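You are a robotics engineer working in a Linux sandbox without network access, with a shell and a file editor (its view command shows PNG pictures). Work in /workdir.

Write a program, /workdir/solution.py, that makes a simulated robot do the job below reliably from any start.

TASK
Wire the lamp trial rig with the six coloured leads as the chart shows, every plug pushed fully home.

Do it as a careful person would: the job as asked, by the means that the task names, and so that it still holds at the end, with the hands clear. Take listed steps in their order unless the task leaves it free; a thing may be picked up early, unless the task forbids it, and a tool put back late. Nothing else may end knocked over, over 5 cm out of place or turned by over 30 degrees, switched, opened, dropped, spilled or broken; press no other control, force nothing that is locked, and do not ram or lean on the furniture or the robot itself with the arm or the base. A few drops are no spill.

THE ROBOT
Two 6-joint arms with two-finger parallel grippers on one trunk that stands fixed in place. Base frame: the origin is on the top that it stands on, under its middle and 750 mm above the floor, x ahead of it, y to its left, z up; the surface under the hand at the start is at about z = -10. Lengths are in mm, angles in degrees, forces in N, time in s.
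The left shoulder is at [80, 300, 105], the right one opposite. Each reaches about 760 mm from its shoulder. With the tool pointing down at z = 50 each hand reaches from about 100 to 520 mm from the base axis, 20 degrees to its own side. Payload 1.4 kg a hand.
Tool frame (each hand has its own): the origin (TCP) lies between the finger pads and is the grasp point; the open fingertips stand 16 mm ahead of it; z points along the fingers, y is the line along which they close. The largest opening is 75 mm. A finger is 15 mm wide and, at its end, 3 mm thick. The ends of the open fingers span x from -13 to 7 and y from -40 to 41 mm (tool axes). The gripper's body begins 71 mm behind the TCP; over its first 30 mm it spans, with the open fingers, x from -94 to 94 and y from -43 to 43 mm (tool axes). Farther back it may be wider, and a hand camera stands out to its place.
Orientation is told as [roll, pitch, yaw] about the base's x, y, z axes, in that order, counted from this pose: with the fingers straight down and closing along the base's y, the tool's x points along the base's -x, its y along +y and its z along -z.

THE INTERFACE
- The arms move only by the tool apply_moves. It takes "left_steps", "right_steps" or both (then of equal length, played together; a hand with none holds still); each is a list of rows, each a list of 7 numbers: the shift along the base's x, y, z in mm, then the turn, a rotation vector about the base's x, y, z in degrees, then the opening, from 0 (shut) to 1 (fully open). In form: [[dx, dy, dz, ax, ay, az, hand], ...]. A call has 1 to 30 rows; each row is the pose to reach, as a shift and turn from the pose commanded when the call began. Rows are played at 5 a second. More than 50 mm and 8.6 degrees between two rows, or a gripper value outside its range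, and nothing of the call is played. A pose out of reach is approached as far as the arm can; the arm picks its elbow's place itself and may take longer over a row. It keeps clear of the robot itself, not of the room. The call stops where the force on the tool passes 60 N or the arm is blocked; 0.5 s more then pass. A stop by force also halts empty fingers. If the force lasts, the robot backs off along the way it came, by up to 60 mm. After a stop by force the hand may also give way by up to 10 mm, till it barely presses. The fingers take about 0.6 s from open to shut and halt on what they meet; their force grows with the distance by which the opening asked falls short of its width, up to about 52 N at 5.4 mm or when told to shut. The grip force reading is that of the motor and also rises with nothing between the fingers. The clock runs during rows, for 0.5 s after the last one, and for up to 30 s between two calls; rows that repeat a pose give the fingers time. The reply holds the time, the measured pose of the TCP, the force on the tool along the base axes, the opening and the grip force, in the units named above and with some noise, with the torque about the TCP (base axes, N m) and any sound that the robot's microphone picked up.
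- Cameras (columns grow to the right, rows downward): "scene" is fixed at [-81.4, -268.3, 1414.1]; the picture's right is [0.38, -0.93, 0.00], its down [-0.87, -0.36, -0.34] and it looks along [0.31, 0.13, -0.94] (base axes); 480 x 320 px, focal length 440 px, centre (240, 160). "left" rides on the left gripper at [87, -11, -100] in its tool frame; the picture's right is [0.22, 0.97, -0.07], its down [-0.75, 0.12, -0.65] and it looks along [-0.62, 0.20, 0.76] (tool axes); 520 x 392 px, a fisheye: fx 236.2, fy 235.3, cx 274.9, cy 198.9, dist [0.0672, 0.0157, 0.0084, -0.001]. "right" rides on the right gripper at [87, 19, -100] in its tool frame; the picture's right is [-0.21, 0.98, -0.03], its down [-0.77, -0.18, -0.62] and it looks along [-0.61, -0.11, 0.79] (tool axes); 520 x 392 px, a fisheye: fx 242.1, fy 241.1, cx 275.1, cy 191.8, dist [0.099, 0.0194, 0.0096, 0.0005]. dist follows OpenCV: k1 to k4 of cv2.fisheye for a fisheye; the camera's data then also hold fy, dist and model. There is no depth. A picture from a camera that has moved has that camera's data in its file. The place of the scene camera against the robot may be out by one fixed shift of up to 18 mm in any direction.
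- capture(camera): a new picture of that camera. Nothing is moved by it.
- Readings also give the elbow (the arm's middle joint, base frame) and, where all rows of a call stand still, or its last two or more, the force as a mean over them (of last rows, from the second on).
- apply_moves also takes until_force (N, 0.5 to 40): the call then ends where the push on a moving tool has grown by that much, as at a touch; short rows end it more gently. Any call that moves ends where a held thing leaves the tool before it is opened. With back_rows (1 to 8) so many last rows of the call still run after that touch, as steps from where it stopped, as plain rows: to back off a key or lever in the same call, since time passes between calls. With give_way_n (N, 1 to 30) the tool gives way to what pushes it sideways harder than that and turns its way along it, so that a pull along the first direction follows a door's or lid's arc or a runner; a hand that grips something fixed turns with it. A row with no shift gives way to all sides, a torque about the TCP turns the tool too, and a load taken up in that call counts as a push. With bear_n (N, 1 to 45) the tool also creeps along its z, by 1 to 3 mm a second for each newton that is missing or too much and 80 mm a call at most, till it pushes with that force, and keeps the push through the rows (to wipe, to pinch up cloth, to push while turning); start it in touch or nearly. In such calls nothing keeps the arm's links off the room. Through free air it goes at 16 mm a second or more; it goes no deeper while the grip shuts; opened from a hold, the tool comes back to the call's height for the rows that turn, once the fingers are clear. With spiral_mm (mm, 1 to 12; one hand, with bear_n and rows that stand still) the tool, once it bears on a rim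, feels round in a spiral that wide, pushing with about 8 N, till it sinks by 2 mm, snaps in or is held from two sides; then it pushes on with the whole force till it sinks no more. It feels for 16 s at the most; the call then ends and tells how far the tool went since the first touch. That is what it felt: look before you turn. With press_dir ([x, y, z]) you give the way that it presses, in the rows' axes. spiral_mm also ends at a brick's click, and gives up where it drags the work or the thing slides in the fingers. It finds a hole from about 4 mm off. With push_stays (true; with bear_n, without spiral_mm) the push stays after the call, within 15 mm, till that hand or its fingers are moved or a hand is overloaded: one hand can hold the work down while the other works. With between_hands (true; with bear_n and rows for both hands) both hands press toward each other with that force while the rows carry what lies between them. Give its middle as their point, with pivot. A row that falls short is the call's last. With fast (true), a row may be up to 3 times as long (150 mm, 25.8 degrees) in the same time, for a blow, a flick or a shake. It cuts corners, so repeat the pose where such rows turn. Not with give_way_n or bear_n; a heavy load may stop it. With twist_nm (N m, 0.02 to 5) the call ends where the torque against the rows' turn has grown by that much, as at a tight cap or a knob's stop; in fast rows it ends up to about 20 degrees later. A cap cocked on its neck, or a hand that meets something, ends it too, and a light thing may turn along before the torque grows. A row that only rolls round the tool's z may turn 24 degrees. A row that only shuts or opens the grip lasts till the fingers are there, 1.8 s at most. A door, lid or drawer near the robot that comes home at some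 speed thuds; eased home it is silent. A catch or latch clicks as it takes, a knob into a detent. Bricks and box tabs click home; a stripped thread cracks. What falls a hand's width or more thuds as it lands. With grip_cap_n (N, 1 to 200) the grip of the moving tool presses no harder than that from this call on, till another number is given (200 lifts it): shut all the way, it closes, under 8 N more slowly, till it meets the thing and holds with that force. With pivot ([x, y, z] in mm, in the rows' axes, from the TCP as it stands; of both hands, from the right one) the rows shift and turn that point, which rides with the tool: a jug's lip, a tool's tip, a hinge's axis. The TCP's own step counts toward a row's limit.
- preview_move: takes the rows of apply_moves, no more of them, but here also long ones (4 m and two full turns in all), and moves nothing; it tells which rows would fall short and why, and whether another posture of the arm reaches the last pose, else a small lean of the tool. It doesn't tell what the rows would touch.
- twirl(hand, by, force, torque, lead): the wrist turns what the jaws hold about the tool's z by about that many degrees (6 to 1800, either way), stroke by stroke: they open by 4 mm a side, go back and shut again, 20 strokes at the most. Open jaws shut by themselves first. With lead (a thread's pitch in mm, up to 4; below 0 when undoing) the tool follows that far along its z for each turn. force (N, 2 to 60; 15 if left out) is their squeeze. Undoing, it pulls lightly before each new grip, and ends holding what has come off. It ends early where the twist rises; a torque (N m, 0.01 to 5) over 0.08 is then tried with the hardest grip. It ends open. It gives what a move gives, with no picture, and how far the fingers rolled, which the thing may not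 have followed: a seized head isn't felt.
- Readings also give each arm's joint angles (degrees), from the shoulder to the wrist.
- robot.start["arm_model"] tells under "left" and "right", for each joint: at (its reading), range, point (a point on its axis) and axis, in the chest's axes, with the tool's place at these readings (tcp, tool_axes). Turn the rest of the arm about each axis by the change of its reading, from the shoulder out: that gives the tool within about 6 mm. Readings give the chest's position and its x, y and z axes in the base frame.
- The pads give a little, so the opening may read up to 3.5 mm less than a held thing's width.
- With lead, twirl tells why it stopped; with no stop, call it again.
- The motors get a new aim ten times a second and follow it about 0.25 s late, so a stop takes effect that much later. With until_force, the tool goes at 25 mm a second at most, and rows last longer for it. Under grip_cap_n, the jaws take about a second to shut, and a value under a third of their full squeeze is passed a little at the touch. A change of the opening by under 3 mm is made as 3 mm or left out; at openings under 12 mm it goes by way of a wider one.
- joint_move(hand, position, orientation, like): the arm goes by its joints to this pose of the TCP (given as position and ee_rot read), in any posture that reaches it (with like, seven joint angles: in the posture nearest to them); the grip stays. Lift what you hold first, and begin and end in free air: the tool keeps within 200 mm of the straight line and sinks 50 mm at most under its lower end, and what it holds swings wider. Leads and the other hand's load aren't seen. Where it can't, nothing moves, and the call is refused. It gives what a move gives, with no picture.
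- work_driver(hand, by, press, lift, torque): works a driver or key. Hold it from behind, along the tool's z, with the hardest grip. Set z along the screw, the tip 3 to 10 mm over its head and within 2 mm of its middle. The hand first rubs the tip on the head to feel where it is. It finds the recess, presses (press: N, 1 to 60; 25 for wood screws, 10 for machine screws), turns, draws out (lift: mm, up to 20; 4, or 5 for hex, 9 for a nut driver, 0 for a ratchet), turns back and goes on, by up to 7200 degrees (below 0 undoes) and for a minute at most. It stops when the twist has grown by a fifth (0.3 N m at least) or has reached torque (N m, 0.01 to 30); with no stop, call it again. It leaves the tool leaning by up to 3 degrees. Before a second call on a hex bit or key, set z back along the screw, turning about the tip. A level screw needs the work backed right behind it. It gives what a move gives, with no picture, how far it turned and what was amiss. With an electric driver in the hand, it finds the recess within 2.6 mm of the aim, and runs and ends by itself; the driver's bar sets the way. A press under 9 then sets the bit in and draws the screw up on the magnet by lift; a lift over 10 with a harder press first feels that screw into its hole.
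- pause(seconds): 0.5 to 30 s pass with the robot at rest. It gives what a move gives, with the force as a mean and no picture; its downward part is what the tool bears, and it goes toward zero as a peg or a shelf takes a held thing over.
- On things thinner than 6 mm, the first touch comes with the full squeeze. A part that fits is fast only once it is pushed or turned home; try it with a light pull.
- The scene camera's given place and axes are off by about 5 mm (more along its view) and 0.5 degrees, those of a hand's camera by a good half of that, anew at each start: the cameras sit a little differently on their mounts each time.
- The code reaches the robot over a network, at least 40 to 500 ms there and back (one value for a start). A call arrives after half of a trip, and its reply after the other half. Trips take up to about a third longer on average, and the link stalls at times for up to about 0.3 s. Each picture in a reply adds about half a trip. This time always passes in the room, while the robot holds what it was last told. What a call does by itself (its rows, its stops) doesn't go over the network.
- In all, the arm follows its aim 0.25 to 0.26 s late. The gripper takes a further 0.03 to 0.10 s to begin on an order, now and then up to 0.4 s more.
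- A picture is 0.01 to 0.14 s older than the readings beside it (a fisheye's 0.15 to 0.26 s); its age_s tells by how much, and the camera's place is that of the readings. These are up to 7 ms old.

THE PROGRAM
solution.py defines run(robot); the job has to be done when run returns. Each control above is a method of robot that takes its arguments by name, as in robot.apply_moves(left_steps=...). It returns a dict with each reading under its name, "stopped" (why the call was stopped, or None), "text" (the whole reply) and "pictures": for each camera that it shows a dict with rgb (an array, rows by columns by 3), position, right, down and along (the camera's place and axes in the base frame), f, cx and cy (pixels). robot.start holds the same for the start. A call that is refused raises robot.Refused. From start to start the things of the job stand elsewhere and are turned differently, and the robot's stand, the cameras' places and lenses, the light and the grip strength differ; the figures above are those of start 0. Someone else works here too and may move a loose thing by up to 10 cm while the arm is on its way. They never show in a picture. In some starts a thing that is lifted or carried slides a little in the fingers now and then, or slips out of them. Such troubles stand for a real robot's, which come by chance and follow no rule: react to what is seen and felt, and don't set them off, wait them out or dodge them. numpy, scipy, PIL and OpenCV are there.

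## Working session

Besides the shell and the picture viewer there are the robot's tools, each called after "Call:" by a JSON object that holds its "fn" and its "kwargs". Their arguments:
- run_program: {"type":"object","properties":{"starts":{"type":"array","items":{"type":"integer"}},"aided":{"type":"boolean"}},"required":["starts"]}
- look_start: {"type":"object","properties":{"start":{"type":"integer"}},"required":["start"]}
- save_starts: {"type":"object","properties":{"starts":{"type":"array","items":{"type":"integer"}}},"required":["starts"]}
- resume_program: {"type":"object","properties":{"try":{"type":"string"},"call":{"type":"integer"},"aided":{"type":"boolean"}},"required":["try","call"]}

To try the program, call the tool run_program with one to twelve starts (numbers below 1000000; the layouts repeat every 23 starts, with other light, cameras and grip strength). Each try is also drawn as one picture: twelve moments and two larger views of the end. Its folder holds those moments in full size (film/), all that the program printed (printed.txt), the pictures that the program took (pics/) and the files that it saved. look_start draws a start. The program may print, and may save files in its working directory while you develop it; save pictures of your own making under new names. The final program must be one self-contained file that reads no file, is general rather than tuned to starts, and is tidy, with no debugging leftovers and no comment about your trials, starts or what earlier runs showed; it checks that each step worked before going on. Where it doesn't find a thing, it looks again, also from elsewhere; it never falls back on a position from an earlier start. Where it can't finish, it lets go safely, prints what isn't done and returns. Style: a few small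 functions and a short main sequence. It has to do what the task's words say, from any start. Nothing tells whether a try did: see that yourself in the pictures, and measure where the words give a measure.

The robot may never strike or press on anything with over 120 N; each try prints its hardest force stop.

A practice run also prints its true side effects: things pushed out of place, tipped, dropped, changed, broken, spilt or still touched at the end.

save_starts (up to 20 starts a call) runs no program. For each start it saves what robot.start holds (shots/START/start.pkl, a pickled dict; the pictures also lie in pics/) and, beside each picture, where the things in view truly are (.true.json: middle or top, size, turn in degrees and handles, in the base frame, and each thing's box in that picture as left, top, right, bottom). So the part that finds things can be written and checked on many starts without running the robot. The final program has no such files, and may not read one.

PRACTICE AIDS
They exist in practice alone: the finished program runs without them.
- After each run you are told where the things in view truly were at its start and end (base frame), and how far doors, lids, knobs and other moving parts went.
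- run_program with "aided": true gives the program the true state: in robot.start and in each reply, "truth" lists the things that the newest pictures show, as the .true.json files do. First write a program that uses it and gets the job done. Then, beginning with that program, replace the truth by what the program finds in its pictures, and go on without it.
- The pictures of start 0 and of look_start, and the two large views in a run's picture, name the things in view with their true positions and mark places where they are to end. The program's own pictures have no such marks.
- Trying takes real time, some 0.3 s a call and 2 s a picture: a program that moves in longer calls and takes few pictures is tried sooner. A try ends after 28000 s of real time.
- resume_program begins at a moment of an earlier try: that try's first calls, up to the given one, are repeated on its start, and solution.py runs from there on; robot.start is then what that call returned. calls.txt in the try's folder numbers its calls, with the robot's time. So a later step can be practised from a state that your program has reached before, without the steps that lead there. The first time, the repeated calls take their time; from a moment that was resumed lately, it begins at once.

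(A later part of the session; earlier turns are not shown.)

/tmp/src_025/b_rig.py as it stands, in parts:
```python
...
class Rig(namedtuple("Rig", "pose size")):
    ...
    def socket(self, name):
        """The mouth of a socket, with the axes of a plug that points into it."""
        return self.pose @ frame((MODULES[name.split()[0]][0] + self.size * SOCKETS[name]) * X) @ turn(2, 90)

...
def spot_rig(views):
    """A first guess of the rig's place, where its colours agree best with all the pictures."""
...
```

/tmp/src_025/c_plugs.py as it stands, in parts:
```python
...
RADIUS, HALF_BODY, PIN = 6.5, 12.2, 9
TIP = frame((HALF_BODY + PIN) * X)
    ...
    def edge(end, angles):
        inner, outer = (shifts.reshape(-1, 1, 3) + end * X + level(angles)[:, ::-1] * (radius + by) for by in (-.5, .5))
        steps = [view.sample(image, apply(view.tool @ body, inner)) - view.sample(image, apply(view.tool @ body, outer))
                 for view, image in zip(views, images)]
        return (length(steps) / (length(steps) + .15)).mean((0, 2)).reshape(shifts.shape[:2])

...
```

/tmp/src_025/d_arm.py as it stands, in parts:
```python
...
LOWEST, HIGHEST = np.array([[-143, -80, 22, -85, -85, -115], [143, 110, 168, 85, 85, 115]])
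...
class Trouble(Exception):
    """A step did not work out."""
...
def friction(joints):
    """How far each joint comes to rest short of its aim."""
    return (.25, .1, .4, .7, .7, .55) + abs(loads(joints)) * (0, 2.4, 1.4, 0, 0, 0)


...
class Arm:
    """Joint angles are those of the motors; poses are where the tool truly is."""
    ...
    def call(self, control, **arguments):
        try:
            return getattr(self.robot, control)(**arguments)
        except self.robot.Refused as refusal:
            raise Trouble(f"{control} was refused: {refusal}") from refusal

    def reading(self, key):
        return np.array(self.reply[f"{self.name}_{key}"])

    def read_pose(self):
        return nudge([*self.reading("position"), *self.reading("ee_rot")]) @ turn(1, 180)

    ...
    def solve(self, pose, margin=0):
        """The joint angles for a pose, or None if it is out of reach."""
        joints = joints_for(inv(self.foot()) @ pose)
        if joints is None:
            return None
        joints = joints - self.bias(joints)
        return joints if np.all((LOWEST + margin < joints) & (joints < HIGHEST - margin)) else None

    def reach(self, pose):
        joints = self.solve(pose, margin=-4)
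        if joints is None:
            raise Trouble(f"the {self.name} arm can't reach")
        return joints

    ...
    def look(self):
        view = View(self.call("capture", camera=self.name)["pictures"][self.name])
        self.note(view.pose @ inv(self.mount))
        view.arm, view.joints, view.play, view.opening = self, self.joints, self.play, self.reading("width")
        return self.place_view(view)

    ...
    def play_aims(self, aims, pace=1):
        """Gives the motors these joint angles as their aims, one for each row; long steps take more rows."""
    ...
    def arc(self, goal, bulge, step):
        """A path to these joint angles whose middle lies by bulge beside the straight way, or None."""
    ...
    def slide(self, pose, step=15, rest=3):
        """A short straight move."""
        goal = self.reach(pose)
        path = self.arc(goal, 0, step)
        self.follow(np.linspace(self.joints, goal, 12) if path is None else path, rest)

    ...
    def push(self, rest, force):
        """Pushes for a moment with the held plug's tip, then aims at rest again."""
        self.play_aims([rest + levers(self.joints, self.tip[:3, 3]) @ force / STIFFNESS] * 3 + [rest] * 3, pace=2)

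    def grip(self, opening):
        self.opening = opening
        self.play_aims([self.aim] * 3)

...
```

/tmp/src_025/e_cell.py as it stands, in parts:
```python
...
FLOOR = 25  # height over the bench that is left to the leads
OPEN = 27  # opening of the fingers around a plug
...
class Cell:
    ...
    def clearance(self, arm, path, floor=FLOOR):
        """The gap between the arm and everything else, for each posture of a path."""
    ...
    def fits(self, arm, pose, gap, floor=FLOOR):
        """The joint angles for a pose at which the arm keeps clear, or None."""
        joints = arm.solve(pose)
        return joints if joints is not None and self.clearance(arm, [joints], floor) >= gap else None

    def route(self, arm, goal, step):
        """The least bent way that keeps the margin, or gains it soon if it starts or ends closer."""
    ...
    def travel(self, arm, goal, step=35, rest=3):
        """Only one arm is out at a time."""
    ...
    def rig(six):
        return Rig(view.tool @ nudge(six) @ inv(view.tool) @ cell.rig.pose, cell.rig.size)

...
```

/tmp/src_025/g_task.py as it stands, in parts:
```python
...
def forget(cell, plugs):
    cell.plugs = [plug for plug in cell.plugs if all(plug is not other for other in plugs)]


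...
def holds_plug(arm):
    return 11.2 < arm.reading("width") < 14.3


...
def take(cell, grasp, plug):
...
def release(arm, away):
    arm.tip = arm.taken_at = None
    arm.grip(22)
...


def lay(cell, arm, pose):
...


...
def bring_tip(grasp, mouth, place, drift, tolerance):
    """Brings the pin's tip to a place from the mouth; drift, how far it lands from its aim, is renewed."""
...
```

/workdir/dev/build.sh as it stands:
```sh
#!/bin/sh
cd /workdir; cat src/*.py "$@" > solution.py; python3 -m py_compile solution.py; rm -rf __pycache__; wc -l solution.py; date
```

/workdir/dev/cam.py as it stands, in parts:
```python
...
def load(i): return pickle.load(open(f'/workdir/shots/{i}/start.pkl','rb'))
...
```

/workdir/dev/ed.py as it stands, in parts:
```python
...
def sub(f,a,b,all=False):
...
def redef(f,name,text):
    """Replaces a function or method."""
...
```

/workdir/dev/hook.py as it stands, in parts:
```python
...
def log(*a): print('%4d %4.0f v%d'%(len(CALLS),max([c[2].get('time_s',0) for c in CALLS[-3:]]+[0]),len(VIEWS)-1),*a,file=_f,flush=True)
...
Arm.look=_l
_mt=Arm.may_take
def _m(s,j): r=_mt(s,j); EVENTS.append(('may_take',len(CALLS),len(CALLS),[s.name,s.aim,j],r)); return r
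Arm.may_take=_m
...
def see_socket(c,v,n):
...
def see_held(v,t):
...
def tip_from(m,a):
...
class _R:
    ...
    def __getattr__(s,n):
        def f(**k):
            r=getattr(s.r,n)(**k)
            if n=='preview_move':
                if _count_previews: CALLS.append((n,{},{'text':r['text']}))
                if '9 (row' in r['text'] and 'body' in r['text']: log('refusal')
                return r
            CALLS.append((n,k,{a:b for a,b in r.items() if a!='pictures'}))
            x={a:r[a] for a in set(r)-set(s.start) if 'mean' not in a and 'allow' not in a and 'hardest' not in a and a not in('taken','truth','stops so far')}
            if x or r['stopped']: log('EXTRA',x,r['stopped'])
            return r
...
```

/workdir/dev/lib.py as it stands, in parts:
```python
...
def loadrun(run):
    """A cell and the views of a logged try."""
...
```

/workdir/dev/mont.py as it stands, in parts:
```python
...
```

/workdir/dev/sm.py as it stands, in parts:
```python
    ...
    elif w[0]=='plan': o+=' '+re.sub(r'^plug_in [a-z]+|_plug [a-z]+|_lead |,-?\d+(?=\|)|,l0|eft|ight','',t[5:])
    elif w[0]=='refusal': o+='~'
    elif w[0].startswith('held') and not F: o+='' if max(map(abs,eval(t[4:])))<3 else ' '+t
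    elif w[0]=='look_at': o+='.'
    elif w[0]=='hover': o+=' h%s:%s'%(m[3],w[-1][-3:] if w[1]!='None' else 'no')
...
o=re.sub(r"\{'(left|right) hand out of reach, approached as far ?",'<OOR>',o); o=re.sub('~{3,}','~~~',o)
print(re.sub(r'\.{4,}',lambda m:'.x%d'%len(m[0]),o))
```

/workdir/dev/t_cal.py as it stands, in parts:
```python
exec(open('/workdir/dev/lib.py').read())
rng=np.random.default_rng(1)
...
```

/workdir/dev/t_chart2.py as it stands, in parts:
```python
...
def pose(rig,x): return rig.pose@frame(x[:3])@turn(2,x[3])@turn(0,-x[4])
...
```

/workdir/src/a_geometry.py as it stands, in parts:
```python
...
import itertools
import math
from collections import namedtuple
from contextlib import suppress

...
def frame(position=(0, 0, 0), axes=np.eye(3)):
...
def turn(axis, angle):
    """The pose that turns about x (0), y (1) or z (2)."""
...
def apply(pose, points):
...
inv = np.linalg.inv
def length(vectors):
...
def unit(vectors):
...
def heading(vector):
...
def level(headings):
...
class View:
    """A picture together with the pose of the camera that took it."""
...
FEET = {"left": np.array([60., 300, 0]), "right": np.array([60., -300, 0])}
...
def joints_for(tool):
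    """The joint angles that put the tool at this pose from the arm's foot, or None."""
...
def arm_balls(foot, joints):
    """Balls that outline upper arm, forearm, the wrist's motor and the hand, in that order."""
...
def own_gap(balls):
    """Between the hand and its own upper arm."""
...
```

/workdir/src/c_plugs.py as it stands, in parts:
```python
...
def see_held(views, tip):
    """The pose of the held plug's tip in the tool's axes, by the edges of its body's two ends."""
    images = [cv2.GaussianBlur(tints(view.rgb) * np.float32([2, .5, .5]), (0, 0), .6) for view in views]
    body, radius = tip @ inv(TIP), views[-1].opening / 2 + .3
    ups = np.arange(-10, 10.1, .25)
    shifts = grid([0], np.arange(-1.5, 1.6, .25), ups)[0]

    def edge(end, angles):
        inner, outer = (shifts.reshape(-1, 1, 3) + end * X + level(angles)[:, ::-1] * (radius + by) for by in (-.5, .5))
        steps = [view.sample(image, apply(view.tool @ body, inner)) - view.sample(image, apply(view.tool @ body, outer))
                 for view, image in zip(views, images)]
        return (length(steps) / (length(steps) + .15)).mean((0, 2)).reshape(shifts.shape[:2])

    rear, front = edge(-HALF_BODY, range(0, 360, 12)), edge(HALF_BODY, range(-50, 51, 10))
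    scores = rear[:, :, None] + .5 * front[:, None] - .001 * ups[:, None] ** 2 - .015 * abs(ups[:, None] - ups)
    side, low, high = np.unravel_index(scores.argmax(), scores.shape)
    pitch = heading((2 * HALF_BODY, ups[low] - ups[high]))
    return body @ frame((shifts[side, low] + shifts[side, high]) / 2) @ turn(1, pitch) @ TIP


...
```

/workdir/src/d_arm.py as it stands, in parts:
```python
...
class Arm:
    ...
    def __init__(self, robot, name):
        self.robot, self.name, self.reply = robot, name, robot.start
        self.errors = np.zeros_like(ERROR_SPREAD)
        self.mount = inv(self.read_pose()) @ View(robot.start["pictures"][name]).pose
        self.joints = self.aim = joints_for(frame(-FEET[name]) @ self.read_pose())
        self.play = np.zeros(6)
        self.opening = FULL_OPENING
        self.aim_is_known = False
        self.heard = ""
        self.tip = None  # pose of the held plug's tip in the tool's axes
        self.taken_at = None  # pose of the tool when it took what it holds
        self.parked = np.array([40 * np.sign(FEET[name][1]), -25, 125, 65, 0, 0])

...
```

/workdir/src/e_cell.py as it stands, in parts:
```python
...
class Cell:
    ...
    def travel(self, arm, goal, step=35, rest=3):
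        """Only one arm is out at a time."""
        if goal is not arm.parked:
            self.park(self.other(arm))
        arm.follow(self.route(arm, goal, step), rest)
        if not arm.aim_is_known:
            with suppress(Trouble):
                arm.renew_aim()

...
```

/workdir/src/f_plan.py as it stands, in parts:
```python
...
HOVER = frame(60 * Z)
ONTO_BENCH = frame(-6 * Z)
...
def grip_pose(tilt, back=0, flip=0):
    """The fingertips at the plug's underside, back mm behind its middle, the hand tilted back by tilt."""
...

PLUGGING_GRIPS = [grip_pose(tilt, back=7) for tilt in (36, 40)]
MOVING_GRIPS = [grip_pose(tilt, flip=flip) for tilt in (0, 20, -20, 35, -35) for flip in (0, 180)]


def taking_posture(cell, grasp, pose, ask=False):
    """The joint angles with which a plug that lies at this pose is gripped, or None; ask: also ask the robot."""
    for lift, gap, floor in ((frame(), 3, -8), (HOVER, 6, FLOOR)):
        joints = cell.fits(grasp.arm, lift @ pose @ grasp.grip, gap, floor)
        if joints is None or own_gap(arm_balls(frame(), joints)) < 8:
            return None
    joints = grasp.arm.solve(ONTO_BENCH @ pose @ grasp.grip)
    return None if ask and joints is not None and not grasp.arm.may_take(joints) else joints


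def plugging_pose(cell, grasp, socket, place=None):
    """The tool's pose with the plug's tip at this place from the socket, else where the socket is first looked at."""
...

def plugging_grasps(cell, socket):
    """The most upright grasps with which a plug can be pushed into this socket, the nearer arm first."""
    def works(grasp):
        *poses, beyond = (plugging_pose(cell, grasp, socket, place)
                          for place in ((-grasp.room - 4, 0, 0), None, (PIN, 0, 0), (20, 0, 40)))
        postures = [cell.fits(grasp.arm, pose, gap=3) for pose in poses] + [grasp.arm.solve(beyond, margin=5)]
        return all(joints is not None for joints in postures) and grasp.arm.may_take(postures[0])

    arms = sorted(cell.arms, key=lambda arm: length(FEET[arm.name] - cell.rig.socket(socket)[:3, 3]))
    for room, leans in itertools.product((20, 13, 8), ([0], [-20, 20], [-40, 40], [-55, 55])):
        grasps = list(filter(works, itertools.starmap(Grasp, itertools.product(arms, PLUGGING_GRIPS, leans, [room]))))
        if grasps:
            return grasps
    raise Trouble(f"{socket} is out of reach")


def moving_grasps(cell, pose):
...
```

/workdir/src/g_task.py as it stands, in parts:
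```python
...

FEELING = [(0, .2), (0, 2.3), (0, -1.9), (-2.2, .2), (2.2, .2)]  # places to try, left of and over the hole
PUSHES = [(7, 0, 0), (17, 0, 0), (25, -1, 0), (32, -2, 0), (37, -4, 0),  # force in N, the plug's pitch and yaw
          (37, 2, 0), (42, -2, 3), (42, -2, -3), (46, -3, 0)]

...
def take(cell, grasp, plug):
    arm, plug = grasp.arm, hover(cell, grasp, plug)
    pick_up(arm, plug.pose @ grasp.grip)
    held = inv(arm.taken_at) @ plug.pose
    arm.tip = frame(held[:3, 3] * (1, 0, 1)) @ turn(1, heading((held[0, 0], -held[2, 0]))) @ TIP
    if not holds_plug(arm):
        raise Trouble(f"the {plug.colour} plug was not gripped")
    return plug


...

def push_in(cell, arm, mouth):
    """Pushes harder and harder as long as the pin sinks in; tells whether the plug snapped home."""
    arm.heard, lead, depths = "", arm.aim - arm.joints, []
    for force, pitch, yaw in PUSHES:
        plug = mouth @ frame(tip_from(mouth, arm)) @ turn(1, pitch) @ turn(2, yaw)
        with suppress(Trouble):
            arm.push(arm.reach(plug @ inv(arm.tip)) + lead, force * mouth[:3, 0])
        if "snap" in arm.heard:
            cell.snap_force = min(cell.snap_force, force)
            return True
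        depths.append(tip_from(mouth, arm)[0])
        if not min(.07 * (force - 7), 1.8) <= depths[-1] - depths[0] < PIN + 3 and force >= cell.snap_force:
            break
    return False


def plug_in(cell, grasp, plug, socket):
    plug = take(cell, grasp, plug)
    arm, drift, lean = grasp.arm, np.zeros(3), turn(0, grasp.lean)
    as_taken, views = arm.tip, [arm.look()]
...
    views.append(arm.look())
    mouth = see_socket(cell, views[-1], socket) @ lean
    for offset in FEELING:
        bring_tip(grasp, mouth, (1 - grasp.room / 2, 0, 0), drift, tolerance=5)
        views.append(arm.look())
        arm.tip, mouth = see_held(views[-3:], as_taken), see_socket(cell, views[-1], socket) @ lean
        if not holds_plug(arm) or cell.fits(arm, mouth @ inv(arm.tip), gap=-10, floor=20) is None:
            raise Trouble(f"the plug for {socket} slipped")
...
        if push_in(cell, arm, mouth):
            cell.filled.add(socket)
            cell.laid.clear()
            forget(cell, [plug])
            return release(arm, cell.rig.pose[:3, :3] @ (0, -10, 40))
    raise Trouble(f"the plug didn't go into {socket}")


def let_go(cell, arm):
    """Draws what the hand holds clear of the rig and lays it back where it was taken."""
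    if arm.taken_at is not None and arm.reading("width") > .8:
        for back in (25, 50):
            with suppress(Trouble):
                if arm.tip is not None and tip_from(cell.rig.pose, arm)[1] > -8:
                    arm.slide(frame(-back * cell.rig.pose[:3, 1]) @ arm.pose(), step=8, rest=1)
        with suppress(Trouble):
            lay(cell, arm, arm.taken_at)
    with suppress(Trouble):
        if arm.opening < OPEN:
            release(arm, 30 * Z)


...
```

View /workdir/v/a.png

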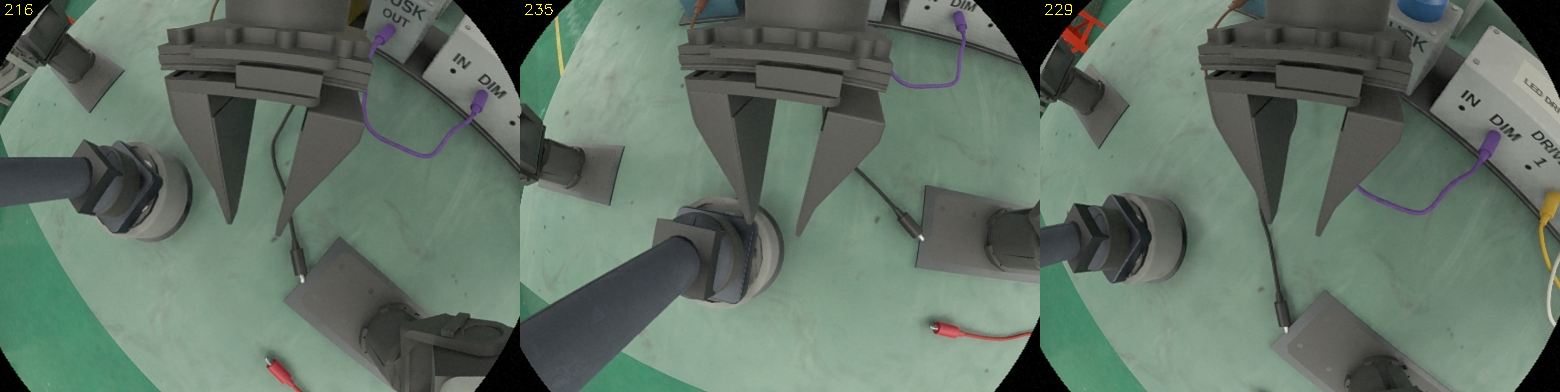

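```bash
cd /workdir; cat > /tmp/e.py <<'E'
import sys; sys.path.insert(0,'/workdir/dev')
from ed import *
sub('a','import math\n','import math\nimport re\n')
sub('d','[40 * np.sign(FEET[name][1]), -25, 125, 65, 0, 0]','[80 * np.sign(FEET[name][1]), 10, 88, 77, 0, 0]')
redef('d','may_take','''
    def refused_rows(self, aims):
        """The rows for these aims that the robot, which keeps clear of itself, would not play; and why."""
        text = self.call("preview_move", **self.rows(aims))["text"]
        return [int(row) for row in re.findall(r"\\d+", text.split("(")[0])], text

    def may_take(self, *postures):
        """Whether these postures, one after the other, are far enough from the robot's own body."""
        rows, why = self.refused_rows([*np.linspace(self.aim, postures[0], 10)[1:-1], *postures])
        return not ("body" in why and rows[-1] > 8 and (rows[0] > 6 or "another posture" not in why))

    def may_follow(self, path):
        aims = self.aims_for(path)
        return not self.refused_rows(aims[::len(aims) // 30 + 1])[0]
''')
redef('d','follow','''
    def aims_for(self, path):
        """For a list of joint angles, aims that lie beyond each by what the friction takes."""
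        aims, last, ways = [], self.joints, np.clip((self.aim - self.joints) / friction(self.joints), -1, 1)
        for joints in path:
            moving = abs(joints - last) > .1
            ways, last = np.where(moving, np.sign(joints - last), ways), np.where(moving, joints, last)
            aims.append(np.clip(joints + ways * (friction(joints) - self.errors[4]), LOWEST - 2.5, HIGHEST + 2.5))
        return aims

    def follow(self, path, rest=3):
        aims = self.aims_for(path)
        self.play_aims(aims + aims[-1:] * rest)
''')
redef('e','route','''
    def routes(self, arm, goal, step):
        """First the least bent ways that keep the margin, or gain it soon if they start or end closer."""
        first, last = self.clearance(arm, [arm.joints, goal]) - 2
        narrow = []
        for size in np.linspace(0, 200, 150):
            path = arm.arc(goal, size * unit(self.random.normal(size=3) + Z / 2), step)
            if path is not None:
                gain = 3 * np.arange(len(path))
                wanted = np.minimum(np.minimum(first + gain, last + gain[::-1]), self.margin)
                lack = (wanted - self.clearance(arm, path)).max()
                if lack <= 0:
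                    yield path
                elif lack < self.margin / 2:
                    narrow.append((lack, size, path))
        yield from (path for _, _, path in sorted(narrow))
''')
sub('e','''        arm.follow(self.route(arm, goal, step), rest)
''','''        path = next(filter(arm.may_follow, itertools.islice(self.routes(arm, goal, step), 0, None, 1)), None)
        if path is None:
            raise Trouble(f"no free way for the {arm.name} arm")
        arm.follow(path, rest)
''')
E
echo
```

```text
(no output)
```

```bash
cd /workdir; python3 - <<'E'
s=open('/tmp/e.py').read()
s=s[:s.index("sub('e','''        arm.follow(self.route")]
s+='''
sub('e',"""        arm.follow(self.route(arm, goal, step), rest)
""","""        routes = self.routes(arm, goal, step)
        path = next(routes, None)
        if path is None:
            raise Trouble(f"no free way for the {arm.name} arm")
        if not arm.may_follow(path):
            path = next(filter(arm.may_follow, itertools.islice(routes, 7, None, 8)), path)
        arm.follow(path, rest)
""")
'''
exec(s)
redef('f','taking_posture','''
def taking_posture(cell, grasp, pose, ask=False):
    """The joint angles with which a plug that lies at this pose is gripped, or None; ask: also ask the robot."""
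    for lift, gap, floor in ((frame(), 3, -8), (HOVER, 6, FLOOR)):
        above = cell.fits(grasp.arm, lift @ pose @ grasp.grip, gap, floor)
        if above is None or own_gap(arm_balls(frame(), above)) < 12:
            return None
    joints = grasp.arm.solve(ONTO_BENCH @ pose @ grasp.grip)
    return None if ask and joints is not None and not grasp.arm.may_take(*np.linspace(above, joints, 4)) else joints
''')
sub('f','''PLUGGING_GRIPS = [grip_pose(tilt, back=7) for tilt in (36, 40)]
''','''PLUGGING_GRIPS = [grip_pose(tilt, back=7) for tilt in (36, 40)]
REVERSED_GRIPS = [grip_pose(tilt, back=5, flip=180) for tilt in (0, -10)]  # need no room behind, but see no socket
''')
redef('f','plugging_grasps','''
def plugging_grasps(cell, socket):
    """The plainest grasps with which a plug can be pushed into this socket, the nearer arm first."""
    def works(grasp):
        *poses, beyond = (plugging_pose(cell, grasp, socket, place)
                          for place in (None, (-grasp.room - 6, 0, 0), (PIN, 0, 0), (20, 0, 40)))
        postures = [cell.fits(grasp.arm, pose, gap=3) for pose in poses] + [grasp.arm.solve(beyond, margin=5)]
        return all(joints is not None for joints in postures) and grasp.arm.may_take(*postures[:2])

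    arms = sorted(cell.arms, key=lambda arm: length(FEET[arm.name] - cell.rig.socket(socket)[:3, 3]))
    for grips, room, leans in itertools.product((PLUGGING_GRIPS, REVERSED_GRIPS), (20, 12, 6), LEANS):
        grasps = list(filter(works, itertools.starmap(Grasp, itertools.product(arms, grips, leans, [room]))))
        if grasps:
            return grasps
    raise Trouble(f"{socket} is out of reach")
''')
sub('f','''MOVING_GRIPS = [''','''LEANS = [0], [-20, 20], [-40, 40], [-55, 55]
MOVING_GRIPS = [''')
sub('g','''-held[2, 0]))) @ TIP
''','''-held[2, 0]))) @ TIP
    arm.tip = arm.tip @ turn(0, 180 * is_reversed(grasp))
''')
sub('f','''def taking_posture(''','''def is_reversed(grasp):
    return grasp.grip[1, 1] < 0


def taking_posture(''')
sub('c','''    rear, front = edge(-HALF_BODY, range(0, 360, 12)), edge(HALF_BODY, range(-50, 51, 10))
''','''    eye = (inv(views[-1].tool @ body) @ views[-1].pose)[0, 3]
    rear, front = (edge(end, range(0, 360, 12) if end * eye > 0 else range(-50, 51, 10)) for end in (-HALF_BODY, HALF_BODY))
''')
sub('g','''FEELING = [(0, .2), (0, 2.3), (0, -1.9), (-2.2, .2), (2.2, .2)]  # places to try, left of and over the hole
PUSHES = [(7, 0, 0), (17, 0, 0), (25, -1, 0), (32, -2, 0), (37, -4, 0),  # force in N, the plug's pitch and yaw
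          (37, 2, 0), (42, -2, 3), (42, -2, -3), (46, -3, 0)]''','''# Places to try, left of and over the hole; the wide ring is for a socket that can't be seen.
FEELING = [(0, .2), (0, 2.2), (0, -1.9), (-2.1, .2), (2.1, .2), (1.6, 1.8), (-1.6, -1.5), (-1.6, 1.8), (1.6, -1.5)]
WIDE_FEELING = FEELING + [*4 * level(range(0, 360, 30))[:, :2]]
PUSHES = 7, 17, 25, 32, 38, 43, 47  # in N''')
redef('g','push_in','''
def push_in(cell, arm, mouth):
    """Pushes harder and harder as long as the pin sinks in straight; tells whether the plug snapped home."""
    arm.heard, lead, first = "", arm.aim - arm.joints, tip_from(mouth, arm)
    depths, moved = [], np.zeros(3)
    for force in PUSHES:
        astray = moved - np.clip(moved, (-99, -1.2, -1), (99, 1.2, .6))
        rest = arm.reach(mouth @ frame(first + moved - astray) @ inv(arm.tip)) + lead
        with suppress(Trouble):
            arm.push(rest, mouth[:3, :3] @ (force * X - astray))
        if "snap" in arm.heard:
            cell.snap_force = min(cell.snap_force, force)
            return True
        moved = tip_from(mouth, arm) - first
        depths.append(moved[0])
        sinks = min(.07 * (force - 7), 1.8) <= depths[-1] - depths[0] < PIN + 3
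        if not (sinks or force < cell.snap_force) or length(moved[1:]) > 5 or not holds_plug(arm):
            break
    return False


def seat(cell, grasp, mouth):
    """Pushes the plug home, with a new grip if it sticks part way in; tells whether the hole was hit."""
    arm = grasp.arm
    for _ in range(4):
        if push_in(cell, arm, mouth):
            return True
        if tip_from(mouth, arm)[0] > 4:
            arm.slide(mouth @ frame(-10 * X) @ inv(arm.tip), step=5)
        if holds_plug(arm) and tip_from(mouth, arm)[0] <= 4:
            return False
        arm.grip(OPEN)
        arm.tip = inv(grasp.grip) @ TIP
        bring_tip(grasp, mouth, (PIN - 4, 0, -1.5), np.zeros(3), tolerance=1.2)
        arm.grip(0)
        if not holds_plug(arm):
            raise Trouble("the plug slipped out of the fingers")
    raise Trouble("the plug sticks part way in")
''')
redef('g','plug_in','''
def plug_in(cell, grasp, plug, socket):
    plug = take(cell, grasp, plug)
    arm, drift, lean = grasp.arm, np.zeros(3), turn(0, grasp.lean)
    as_taken, views = arm.tip, [arm.look()]
    cell.travel(arm, arm.reach(plugging_pose(cell, grasp, socket)), step=20, rest=0)
    views.append(arm.look())
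    mouth = see_socket(cell, views[-1], socket) @ lean
    for offset in WIDE_FEELING if is_reversed(grasp) else FEELING:
        bring_tip(grasp, mouth, (-1 - .4 * grasp.room, 0, 0), drift, tolerance=5)
        views.append(arm.look())
        arm.tip = see_held(views[:1] if is_reversed(grasp) else views[-3:], as_taken)
        mouth = see_socket(cell, views[-1], socket) @ lean
        if not holds_plug(arm) or cell.fits(arm, mouth @ inv(arm.tip), gap=-10, floor=20) is None:
            raise Trouble(f"the plug for {socket} slipped")
        bring_tip(grasp, mouth, (2.5, *offset), drift, tolerance=1)
        if seat(cell, grasp, mouth):
            cell.filled.add(socket)
            cell.laid.clear()
            forget(cell, [plug])
            return release(arm, cell.rig.pose[:3, :3] @ (0, -10, 40))
    raise Trouble(f"the plug didn't go into {socket}")
''')
sub('g','''    if arm.taken_at is not None and arm.reading("width") > .8:
        for back in (25, 50):
            with suppress(Trouble):
                if arm.tip is not None and tip_from(cell.rig.pose, arm)[1] > -8:
                    arm.slide(frame(-back * cell.rig.pose[:3, 1]) @ arm.pose(), step=8, rest=1)
        with suppress(Trouble):
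            lay(cell, arm, arm.taken_at)
''','''    for back in (25, 50):
        with suppress(Trouble):
            if arm.tip is not None and tip_from(cell.rig.pose, arm)[1] > -8:
                arm.slide(frame(-back * cell.rig.pose[:3, 1]) @ arm.pose(), step=8, rest=1)
    with suppress(Trouble):
        if arm.taken_at is not None and arm.opening == 0 and arm.reading("width") > .8:
            lay(cell, arm, arm.taken_at)
''')
sub('g','        if arm.opening < OPEN:\n','        if arm.opening < OPEN or arm.tip is not None:\n')
sub('dev/hook.py',"def _m(s,j): r=_mt(s,j); EVENTS.append(('may_take',len(CALLS),len(CALLS),[s.name,s.aim,j],r)); return r","def _m(s,*j): r=_mt(s,*j); EVENTS.append(('may_take',len(CALLS),len(CALLS),[s.name,s.aim,j[-1]],r)); r or log('refusal'); return r\n_mf=Arm.may_follow\ndef _m2(s,p): r=_mf(s,p); r or log('R'); return r\nArm.may_follow=_m2")
sub('dev/hook.py',"                if '9 (row' in r['text'] and 'body' in r['text']: log('refusal')\n","")
E
grep -h "F p" runs/025*/dev.txt -A1 | grep -B1 "push_in False" | grep tip | sed 's/.*\[ *//; s/ .*//' | sort -n | tr '\n' ' '
```

```text
-3.2 -1.7 -1.5 -1. -0.7 -0.5 -0.5 -0.3 -0.3 -0.2 -0.2 -0.2 -0.1 0.7 0.8 1.1 1.2 1.3 1.7 2. 2.1 2.4 2.6 2.8 2.8 2.8 12. 15. 
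```

```bash
cd /workdir; python3 - <<'E'
import sys; sys.path.insert(0,'/workdir/dev')
from ed import *
sub('g','''        if tip_from(mouth, arm)[0] > 4:
            arm.slide(mouth @ frame(-10 * X) @ inv(arm.tip), step=5)
        if holds_plug(arm) and tip_from(mouth, arm)[0] <= 4:
''','''        with suppress(Trouble):
            arm.slide(mouth @ frame(-10 * X) @ inv(arm.tip), step=5)
        if holds_plug(arm) and tip_from(mouth, arm)[0] < -2:
''')
sub('dev/sm.py',"    elif w[0]=='refusal': o+='~'\n","    elif w[0]=='refusal': o+='~'\n    elif w[0]=='R': o+='^'\n")
sub('dev/sm.py',"print(re.sub(","o=re.sub(r'\\^{4,}',lambda m:'^x%d'%len(m[0]),o)\nprint(re.sub(")
E
dev/build.sh dev/hook.py
```

```text
1428 solution.py
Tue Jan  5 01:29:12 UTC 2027
```

Call:
{"fn": "run_program", "kwargs": {"starts": [89,70]}}

```text
start 89: the program ran to its end; ended at 3983 s after 6561 calls; force stops 0; side effects: pressed on rig bench with the arm or base; picture: runs/026_start89/film.png
truly, at the start (base frame, mm): brown rig lead middle [229.0, -95.0, -2.0]; brown lead plug middle [194.0, 40.0, 2.0], turned 14.0 degrees; brown lead plug middle [323.0, -153.0, 2.0], turned 113.0 degrees; black rig lead middle [138.0, -236.0, -2.0]; black lead plug middle [102.0, -84.0, 2.0], turned 17.0 degrees; black lead plug middle [173.0, -388.0, 2.0], turned -176.0 degrees; purple rig lead middle [195.0, -65.0, 0.0]; purple lead plug middle [98.0, 30.0, 2.0], turned -118.0 degrees; purple lead plug middle [219.0, -200.0, 2.0], turned -25.0 degrees; red rig lead middle [381.0, -358.0, -2.0]; red lead plug middle [211.0, -263.0, 2.0], turned 61.0 degrees; red lead plug middle [470.0, -525.0, 2.0], turned -178.0 degrees; yellow rig lead middle [562.0, -356.0, -2.0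]; yellow lead plug middle [450.0, -256.0, 2.0], turned -126.0 degrees; yellow lead plug middle [627.0, -494.0, 2.0], turned 12.0 degrees; white rig lead middle [514.0, -427.0, -2.0]
truly, at the end (base frame, mm): brown rig lead middle [229.0, -95.0, -2.0]; brown lead plug middle [194.0, 40.0, 2.0], turned 14.0 degrees; brown lead plug middle [323.0, -153.0, 2.0], turned 113.0 degrees; black rig lead middle [138.0, -236.0, -2.0]; black lead plug middle [102.0, -84.0, 2.0], turned 17.0 degrees; black lead plug middle [173.0, -388.0, 2.0], turned -176.0 degrees; purple rig lead middle [195.0, -65.0, 0.0]; purple lead plug middle [98.0, 30.0, 2.0], turned -118.0 degrees; purple lead plug middle [219.0, -200.0, 2.0], turned -25.0 degrees; red rig lead middle [381.0, -358.0, -2.0]; red lead plug middle [211.0, -263.0, 2.0], turned 61.0 degrees; red lead plug middle [470.0, -525.0, 2.0], turned -178.0 degrees; yellow rig lead middle [562.0, -356.0, -2.0]; yellow lead plug middle [450.0, -256.0, 2.0], turned -126.0 degrees; white rig lead middle [514.0, -427.0, -2.0]; white lead plug middle [397.0, -276.0, 2.0], turned -128.0 degrees
  return _methods._mean(a, axis=axis, dtype=dtype,
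  ret = ret.dtype.type(ret / rcount)
yellow lead: the left arm stopped: stopped in row 17 (left hand): the arm was blocked (forearm on something outside); the commanded pose is now the measured one
yellow lead: no yellow plug can be found and reached
yellow lead: no yellow plug can be found and reached
yellow lead: no yellow plug can be found and reached
yellow lead: no yellow plug can be found and reached
CRASH RuntimeError('dev time limit')

start 70: the program ran to its end; ended at 1655 s after 1309 calls; force stops 0; side effects: tr black lead is still touched; tr red lead is still touched; picture: runs/026_start70/film.png
truly, at the start (base frame, mm): brown rig lead middle [235.0, -28.0, 1.0]; brown lead plug middle [241.0, 117.0, 5.0], turned 169.0 degrees; brown lead plug middle [245.0, -171.0, 5.0], turned -7.0 degrees; black rig lead middle [112.0, -19.0, 2.0]; black lead plug middle [79.0, 113.0, 5.0], turned 33.0 degrees; black lead plug middle [91.0, -166.0, 5.0], turned 172.0 degrees; purple rig lead middle [139.0, 34.0, 1.0]; purple lead plug middle [107.0, 172.0, 5.0], turned 8.0 degrees; purple lead plug middle [159.0, -98.0, 5.0], turned -79.0 degrees; red rig lead middle [-24.0, -437.0, 1.0]; red lead plug middle [-44.0, -237.0, 5.0], turned -7.0 degrees; red lead plug middle [67.0, -612.0, 5.0], turned -142.0 degrees; yellow rig lead middle [223.0, -493.0, 1.0]; yellow lead plug middle [181.0, -348.0, 5.0], turned -132.0 degrees; yellow lead plug middle [249.0, -647.0, 5.0], turned 4.0 degrees; white rig lead middle [209.0, -408.0, 2.0]
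truly, at the end (base frame, mm): brown rig lead middle [230.0, 56.0, 27.0]; brown lead plug middle [308.0, 108.0, 40.0], turned 88.0 degrees; brown lead plug middle [306.0, 18.0, 40.0], turned -95.0 degrees; black rig lead middle [186.0, -29.0, 41.0]; black lead plug middle [305.0, -22.0, 40.0], turned -88.0 degrees; black lead plug middle [134.0, -110.0, 12.0], turned -14.0 degrees; purple rig lead middle [232.0, -168.0, 30.0]; purple lead plug middle [305.0, -100.0, 40.0], turned -34.0 degrees; purple lead plug middle [303.0, -221.0, 40.0], turned -94.0 degrees; red rig lead middle [122.0, -473.0, 11.0]; red lead plug middle [-19.0, -331.0, 5.0], turned 31.0 degrees; red lead plug middle [300.0, -549.0, 40.0], turned -146.0 degrees; yellow rig lead middle [227.0, -383.0, 22.0]; yellow lead plug middle [302.0, -307.0, 40.0], turned 90.0 degrees; yellow lead plug middle [301.0, -457.0, 40.0], turned 96.0 degrees; white rig lead middle [225.0, -495.0, 27.0]
yellow lead: the right arm stopped: out of reach
white lead: the white plug is not where it was seen
red lead: the red plug is not where it was seen
red lead: no red plug can be found and reached
red lead: no red plug can be found and reached
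red lead: no red plug can be found and reached
red lead: no red plug can be found and reached
red lead: no red plug can be found and reached
purple lead: the right arm stopped: out of reach
purple lead: the left arm stopped: out of reach
purple lead: the left arm stopped: out of reach
purple lead: the left arm stopped: out of reach
black lead: the black plug is not where it was seen
black lead: no free way for the left arm
CRASH RuntimeError('dev time limit')
```

```bash
cd /workdir; head -c 2500 runs/026_start89/dev.txt | uniq -f3 -c | cut -c1-260; grep -v " R$" runs/026_start89/dev.txt | head -30 | cut -c1-250; python3 - <<'E'
import pickle,re,collections
for run in('026_start89','026_start70'):
    C=pickle.load(open(f'/workdir/runs/{run}/log.pkl','rb'))['calls']
    print(run,collections.Counter(c[0] for c in C))
    k=collections.Counter(re.sub(r'row [\d, ]+|short by.*','',c[2]['text']) for c in C if c[0]=='preview_move'); print(k.most_common(12))
    for i,c in enumerate(C[:8]): print(i,c[0],c[2]['text'][:200] if c[0]=='preview_move' else (c[2].get('left_joint angles'),c[2].get('right_joint angles')))
E
```

```text
      1   39   54 v10 EXTRA {'stopped in row 29 (left hand)': 'the arm was blocked (forearm on something outside); the commanded pose is now the measured one', 'the left forearm leant on something, up to 31 N': ''} stopped in row 29 (left hand): the arm was bl
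      1   41   56 v10 EXTRA {'stopped in row 4 (left hand)': 'the arm was blocked (forearm on something outside); the commanded pose is now the measured one', 'the left forearm leant on something, up to 80 N': ''} stopped in row 4 (left hand): the arm was bloc
      1   43   57 v10 EXTRA {'stopped in row 4 (left hand)': 'the arm was blocked (forearm on something outside); the commanded pose is now the measured one', 'the left forearm leant on something, up to 69 N': ''} stopped in row 4 (left hand): the arm was bloc
      3   45   59 v10 EXTRA {'stopped in row 4 (left hand)': 'the arm was blocked (forearm on something outside); the commanded pose is now the measured one', 'the left forearm leant on something, up to 68 N': ''} stopped in row 4 (left hand): the arm was bloc
      1   51   63 v10 EXTRA {'stopped in row 4 (left hand)': 'the arm was blocked (forearm on something outside); the commanded pose is now the measured one', 'the left forearm leant on something, up to 71 N': ''} stopped in row 4 (left hand): the arm was bloc
      1   53   64 v10 EXTRA {'stopped in row 4 (left hand)': 'the arm was blocked (forearm on something outside); the commanded pose is now the measured one', 'the left forearm leant on som
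  39   54 v10 EXTRA {'stopped in row 29 (left hand)': 'the arm was blocked (forearm on something outside); the commanded pose is now the measured one', 'the left forearm leant on something, up to 31 N': ''} stopped in row 29 (left hand): the arm was 
  41   56 v10 EXTRA {'stopped in row 4 (left hand)': 'the arm was blocked (forearm on something outside); the commanded pose is now the measured one', 'the left forearm leant on something, up to 80 N': ''} stopped in row 4 (left hand): the arm was bl
  43   57 v10 EXTRA {'stopped in row 4 (left hand)': 'the arm was blocked (forearm on something outside); the commanded pose is now the measured one', 'the left forearm leant on something, up to 69 N': ''} stopped in row 4 (left hand): the arm was bl
  45   59 v10 EXTRA {'stopped in row 4 (left hand)': 'the arm was blocked (forearm on something outside); the commanded pose is now the measured one', 'the left forearm leant on something, up to 68 N': ''} stopped in row 4 (left hand): the arm was bl
  47   60 v10 EXTRA {'stopped in row 4 (left hand)': 'the arm was blocked (forearm on something outside); the commanded pose is now the measured one', 'the left forearm leant on something, up to 68 N': ''} stopped in row 4 (left hand): the arm was bl
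  49   62 v10 EXTRA {'stopped in row 4 (left hand)': 'the arm was blocked (forearm on something outside); the commanded pose is now the measured one', 'the left forearm leant on something, up to 68 N': ''} stopped in row 4 (left hand): the arm was bl
  51   63 v10 EXTRA {'stopped in row 4 (left hand)': 'the arm was blocked (forearm on something outside); the commanded pose is now the measured one', 'the left forearm leant on something, up to 71 N': ''} stopped in row 4 (left hand): the arm was bl
  53   64 v10 EXTRA {'stopped in row 4 (left hand)': 'the arm was blocked (forearm on something outside); the commanded pose is now the measured one', 'the left forearm leant on something, up to 69 N': ''} stopped in row 4 (left hand): the arm was bl
  55   66 v10 EXTRA {'stopped in row 4 (left hand)': 'the arm was blocked (forearm on something outside); the commanded pose is now the measured one', 'the left forearm leant on something, up to 80 N': ''} stopped in row 4 (left hand): the arm was bl
  57   67 v10 EXTRA {'stopped in row 4 (left hand)': 'the arm was blocked (forearm on something outside); the commanded pose is now the measured one', 'the left forearm leant on something, up to 70 N': ''} stopped in row 4 (left hand): the arm was bl
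  59   69 v10 EXTRA {'stopped in row 4 (left hand)': 'the arm was blocked (forearm on something outside); the commanded pose is now the measured one', 'the left forearm leant on something, up to 69 N': ''} stopped in row 4 (left hand): the arm was bl
  61   70 v10 EXTRA {'stopped in row 4 (left hand)': 'the arm was blocked (forearm on something outside); the commanded pose is now the measured one', 'the left forearm leant on something, up to 68 N': ''} stopped in row 4 (left hand): the arm was bl
  61   70 v10 == step [yellow 0]
  64   93 v10 EXTRA {'stopped in row 4 (left hand)': 'the arm was blocked (forearm on something outside); the commanded pose is now the measured one', 'the left forearm leant on something, up to 72 N': ''} stopped in row 4 (left hand): the arm was bl
  67   94 v10 EXTRA {'stopped in row 4 (left hand)': 'the arm was blocked (forearm on something outside); the commanded pose is now the measured one', 'the left forearm leant on something, up to 71 N': ''} stopped in row 4 (left hand): the arm was bl
  70   96 v10 EXTRA {'stopped in row 4 (left hand)': 'the arm was blocked (forearm on something outside); the commanded pose is now the measured one', 'the left forearm leant on something, up to 71 N': ''} stopped in row 4 (left hand): the arm was bl
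  73   98 v10 EXTRA {'stopped in row 4 (left hand)': 'the arm was blocked (forearm on something outside); the commanded pose is now the measured one', 'the left forearm leant on something, up to 71 N': ''} stopped in row 4 (left hand): the arm was bl
  76   99 v10 EXTRA {'stopped in row 4 (left hand)': 'the arm was blocked (forearm on something outside); the commanded pose is now the measured one', 'the left forearm leant on something, up to 70 N': ''} stopped in row 4 (left hand): the arm was bl
  79  101 v10 EXTRA {'stopped in row 4 (left hand)': 'the arm was blocked (forearm on something outside); the commanded pose is now the measured one', 'the left forearm leant on something, up to 70 N': ''} stopped in row 4 (left hand): the arm was bl
  82  102 v10 EXTRA {'stopped in row 4 (left hand)': 'the arm was blocked (forearm on something outside); the commanded pose is now the measured one', 'the left forearm leant on something, up to 71 N': ''} stopped in row 4 (left hand): the arm was bl
  85  104 v10 EXTRA {'stopped in row 4 (left hand)': 'the arm was blocked (forearm on something outside); the commanded pose is now the measured one', 'the left forearm leant on something, up to 70 N': ''} stopped in row 4 (left hand): the arm was bl
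  88  106 v10 EXTRA {'stopped in row 4 (left hand)': 'the arm was blocked (forearm on something outside); the commanded pose is now the measured one', 'the left forearm leant on something, up to 69 N': ''} stopped in row 4 (left hand): the arm was bl
  88  106 v10 look_at [[ 437.9 -261.3    8.6]] 
  91  107 v10 EXTRA {'stopped in row 4 (left hand)': 'the arm was blocked (forearm on something outside); the commanded pose is now the measured one', 'the left forearm leant on something, up to 71 N': ''} stopped in row 4 (left hand): the arm was bl
  94  109 v10 EXTRA {'stopped in row 4 (left hand)': 'the arm was blocked (forearm on something outside); the commanded pose is now the measured one', 'the left forearm leant on something, up to 70 N': ''} stopped in row 4 (left hand): the arm was bl
  97  110 v10 EXTRA {'stopped in row 4 (left hand)': 'the arm was blocked (forearm on something outside); the commanded pose is now the measured one', 'the left forearm leant on something, up to 80 N': ''} stopped in row 4 (left hand): the arm was bl
 100  112 v10 EXTRA {'stopped in row 4 (left hand)': 'the arm was blocked (forearm on something outside); the commanded pose is now the measured one', 'the left forearm leant on something, up to 71 N': ''} stopped in row 4 (left hand): the arm was bl
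 103  113 v10 EXTRA {'stopped in row 4 (left hand)': 'the arm was blocked (forearm on something outside); the commanded pose is now the measured one', 'the left forearm leant on something, up to 70 N': ''} stopped in row 4 (left hand): the arm was bl
 106  115 v10 EXTRA {'stopped in row 4 (left hand)': 'the arm was blocked (forearm on something outside); the commanded pose is now the measured one', 'the left forearm leant on something, up to 71 N': ''} stopped in row 4 (left hand): the arm was bl
 109  116 v10 EXTRA {'stopped in row 4 (left hand)': 'the arm was blocked (forearm on something outside); the commanded pose is now the measured one', 'the left forearm leant on something, up to 67 N': ''} stopped in row 4 (left hand): the arm was bl
026_start89 Counter({'preview_move': 4298, 'apply_moves': 2163, 'capture': 60, 'joint_move': 40})
[('every row is in reach', 4234), ("right hand would fall short: (: the arm would meet the robot's body; ", 42), ('right hand would fall short: (: joint 4 at its end (1 is at the shoulder); ', 22)]
0 preview_move every row is in reach
1 apply_moves ([0.5, 25.2, 0.0, 78.2, 77.3, 89.3, 0.9], [-79.8, 9.9, 0.0, 88.4, 76.9, 90.0, -0.9])
2 joint_move ([0.5, 25.2, 0.0, 78.2, 77.3, 89.3, 0.9], [-79.8, 9.9, 0.0, 88.4, 76.8, 90.0, -0.5])
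3 preview_move every row is in reach
4 apply_moves ([65.6, 15.0, 0.0, 94.7, 67.9, 81.6, 105.9], [-79.8, 9.9, 0.0, 88.4, 76.8, 90.0, -0.6])
5 joint_move ([65.6, 15.0, 0.0, 94.7, 68.0, 81.6, 105.9], [-79.8, 9.9, 0.0, 88.4, 76.8, 90.0, -0.6])
6 capture (None, None)
7 preview_move every row is in reach
026_start70 Counter({'preview_move': 676, 'apply_moves': 423, 'capture': 202, 'joint_move': 8})
[('every row is in reach', 518), ("right hand would fall short: (: the arm would meet the robot's body; ", 103), ('right hand would fall short: (: the arm would meet the other arm; ', 41), ('left hand would fall short: (: the arm would meet the other arm; ', 11), ("left hand would fall short: (: the arm would meet the robot's body; ", 3)]
0 preview_move every row is in reach
1 apply_moves ([0.6, 25.3, 0.0, 76.2, 79.2, 89.3, 0.8], [-79.9, 10.1, 0.0, 88.1, 77.6, 90.3, -0.3])
2 joint_move ([0.6, 25.3, 0.0, 76.2, 79.2, 89.3, 0.8], [-79.9, 10.1, 0.0, 88.1, 77.5, 90.2, 0.0])
3 preview_move every row is in reach
4 apply_moves ([65.8, -2.5, 0.0, 114.1, 73.3, 99.5, 114.7], [-79.9, 10.1, 0.0, 88.1, 77.5, 90.2, 0.0])
5 joint_move ([65.8, -2.6, 0.0, 114.1, 73.2, 99.5, 114.7], [-79.9, 10.1, 0.0, 88.1, 77.5, 90.2, 0.0])
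6 capture (None, None)
7 preview_move every row is in reach
```

```bash
cd /workdir; cat > /tmp/t.py <<'E'
import sys; sys.path.insert(0,'dev')
from lib import *
c,V,C=loadrun('026_start89'); a=c.arms[0]; S=c.D['start']; print(c.D['numbers'])
r0=spot_rig([View(p) for p in S['pictures'].values()]); print(r0.pose[:3,3],heading(r0.pose[:,1]))
for i in range(3,44):
    if C[i][0]=='apply_moves':
        a.reply=C[i][2]; j=joints_for(frame(-FEET['left'])@a.read_pose()); b=arm_balls(frame(FEET['left']),j); print(i,len(C[i][1].get('left_steps',[])),j.round(),b[11,:3].round(),b[13,:3].round(),apply(inv(c.rig.pose),b[13,:3]).round(),bool(C[i][2]['stopped']))
E
python3 /tmp/t.py
```

```text
[np.float64(428.0438131162893), np.float64(-128.73713443743964), np.float64(44.012129804099885), 44.495211231017244, np.float64(1.0127975356396257)]
[ 447. -135.   35.] 43.0
4 19 [ -66.   15.   95.   68.   -8. -106.] [200.  -9. 334.] [228. -72. 263.] [-181. -102.  219.] False
8 10 [ -84.   31.   76.   79.   25. -105.] [ 104. -105.  316.] [ 111. -162.  235.] [-199. -250.  191.] False
11 7 [-65.   8.  98.  71.  11. -70.] [189.  20. 359.] [219. -44. 290.] [-207.  -90.  246.] False
14 7 [-64.  29.  70.  84.  -5. -60.] [234. -61. 356.] [ 261. -117.  278.] [-126. -110.  234.] False
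17 11 [-91. -27. 135.  68.  26. -82.] [ 58. 149. 321.] [ 57.  78. 252.] [-408. -120.  208.] False
20 14 [-74.  36.  58.  69.  36. -61.] [ 179. -105.  363.] [ 203. -186.  311.] [-117. -201.  267.] False
23 13 [-80.  -8. 106.  84.  -1. -46.] [ 99.  70. 391.] [109.   7. 315.] [-320. -132.  271.] False
26 10 [-74.  25.  72.  69.   7. -26.] [163. -70. 372.] [ 185. -149.  316.] [-156. -188.  272.] False
29 11 [-83. -27. 133.  48.  19. -34.] [ 79. 150. 329.] [ 91.  59. 291.] [-370. -109.  247.] False
32 10 [-65.  11.  90.  43.  10. -14.] [196.   7. 374.] [237. -81. 352.] [-169. -103.  308.] False
35 9 [-72.  42.  41.  77.   7. -19.] [ 191. -112.  392.] [ 218. -195.  346.] [-100. -197.  302.] False
38 29 [61. -0. 95. 86. -6. -8.] [188. 535. 410.] [219. 593. 335.] [-661.  357.  291.] True
40 4 [62.  0. 94. 86. -5. -3.] [188. 537. 410.] [219. 594. 335.] [-662.  357.  291.] True
42 4 [62.  0. 94. 86. -4. -2.] [188. 539. 408.] [219. 596. 333.] [-663.  359.  289.] True
```

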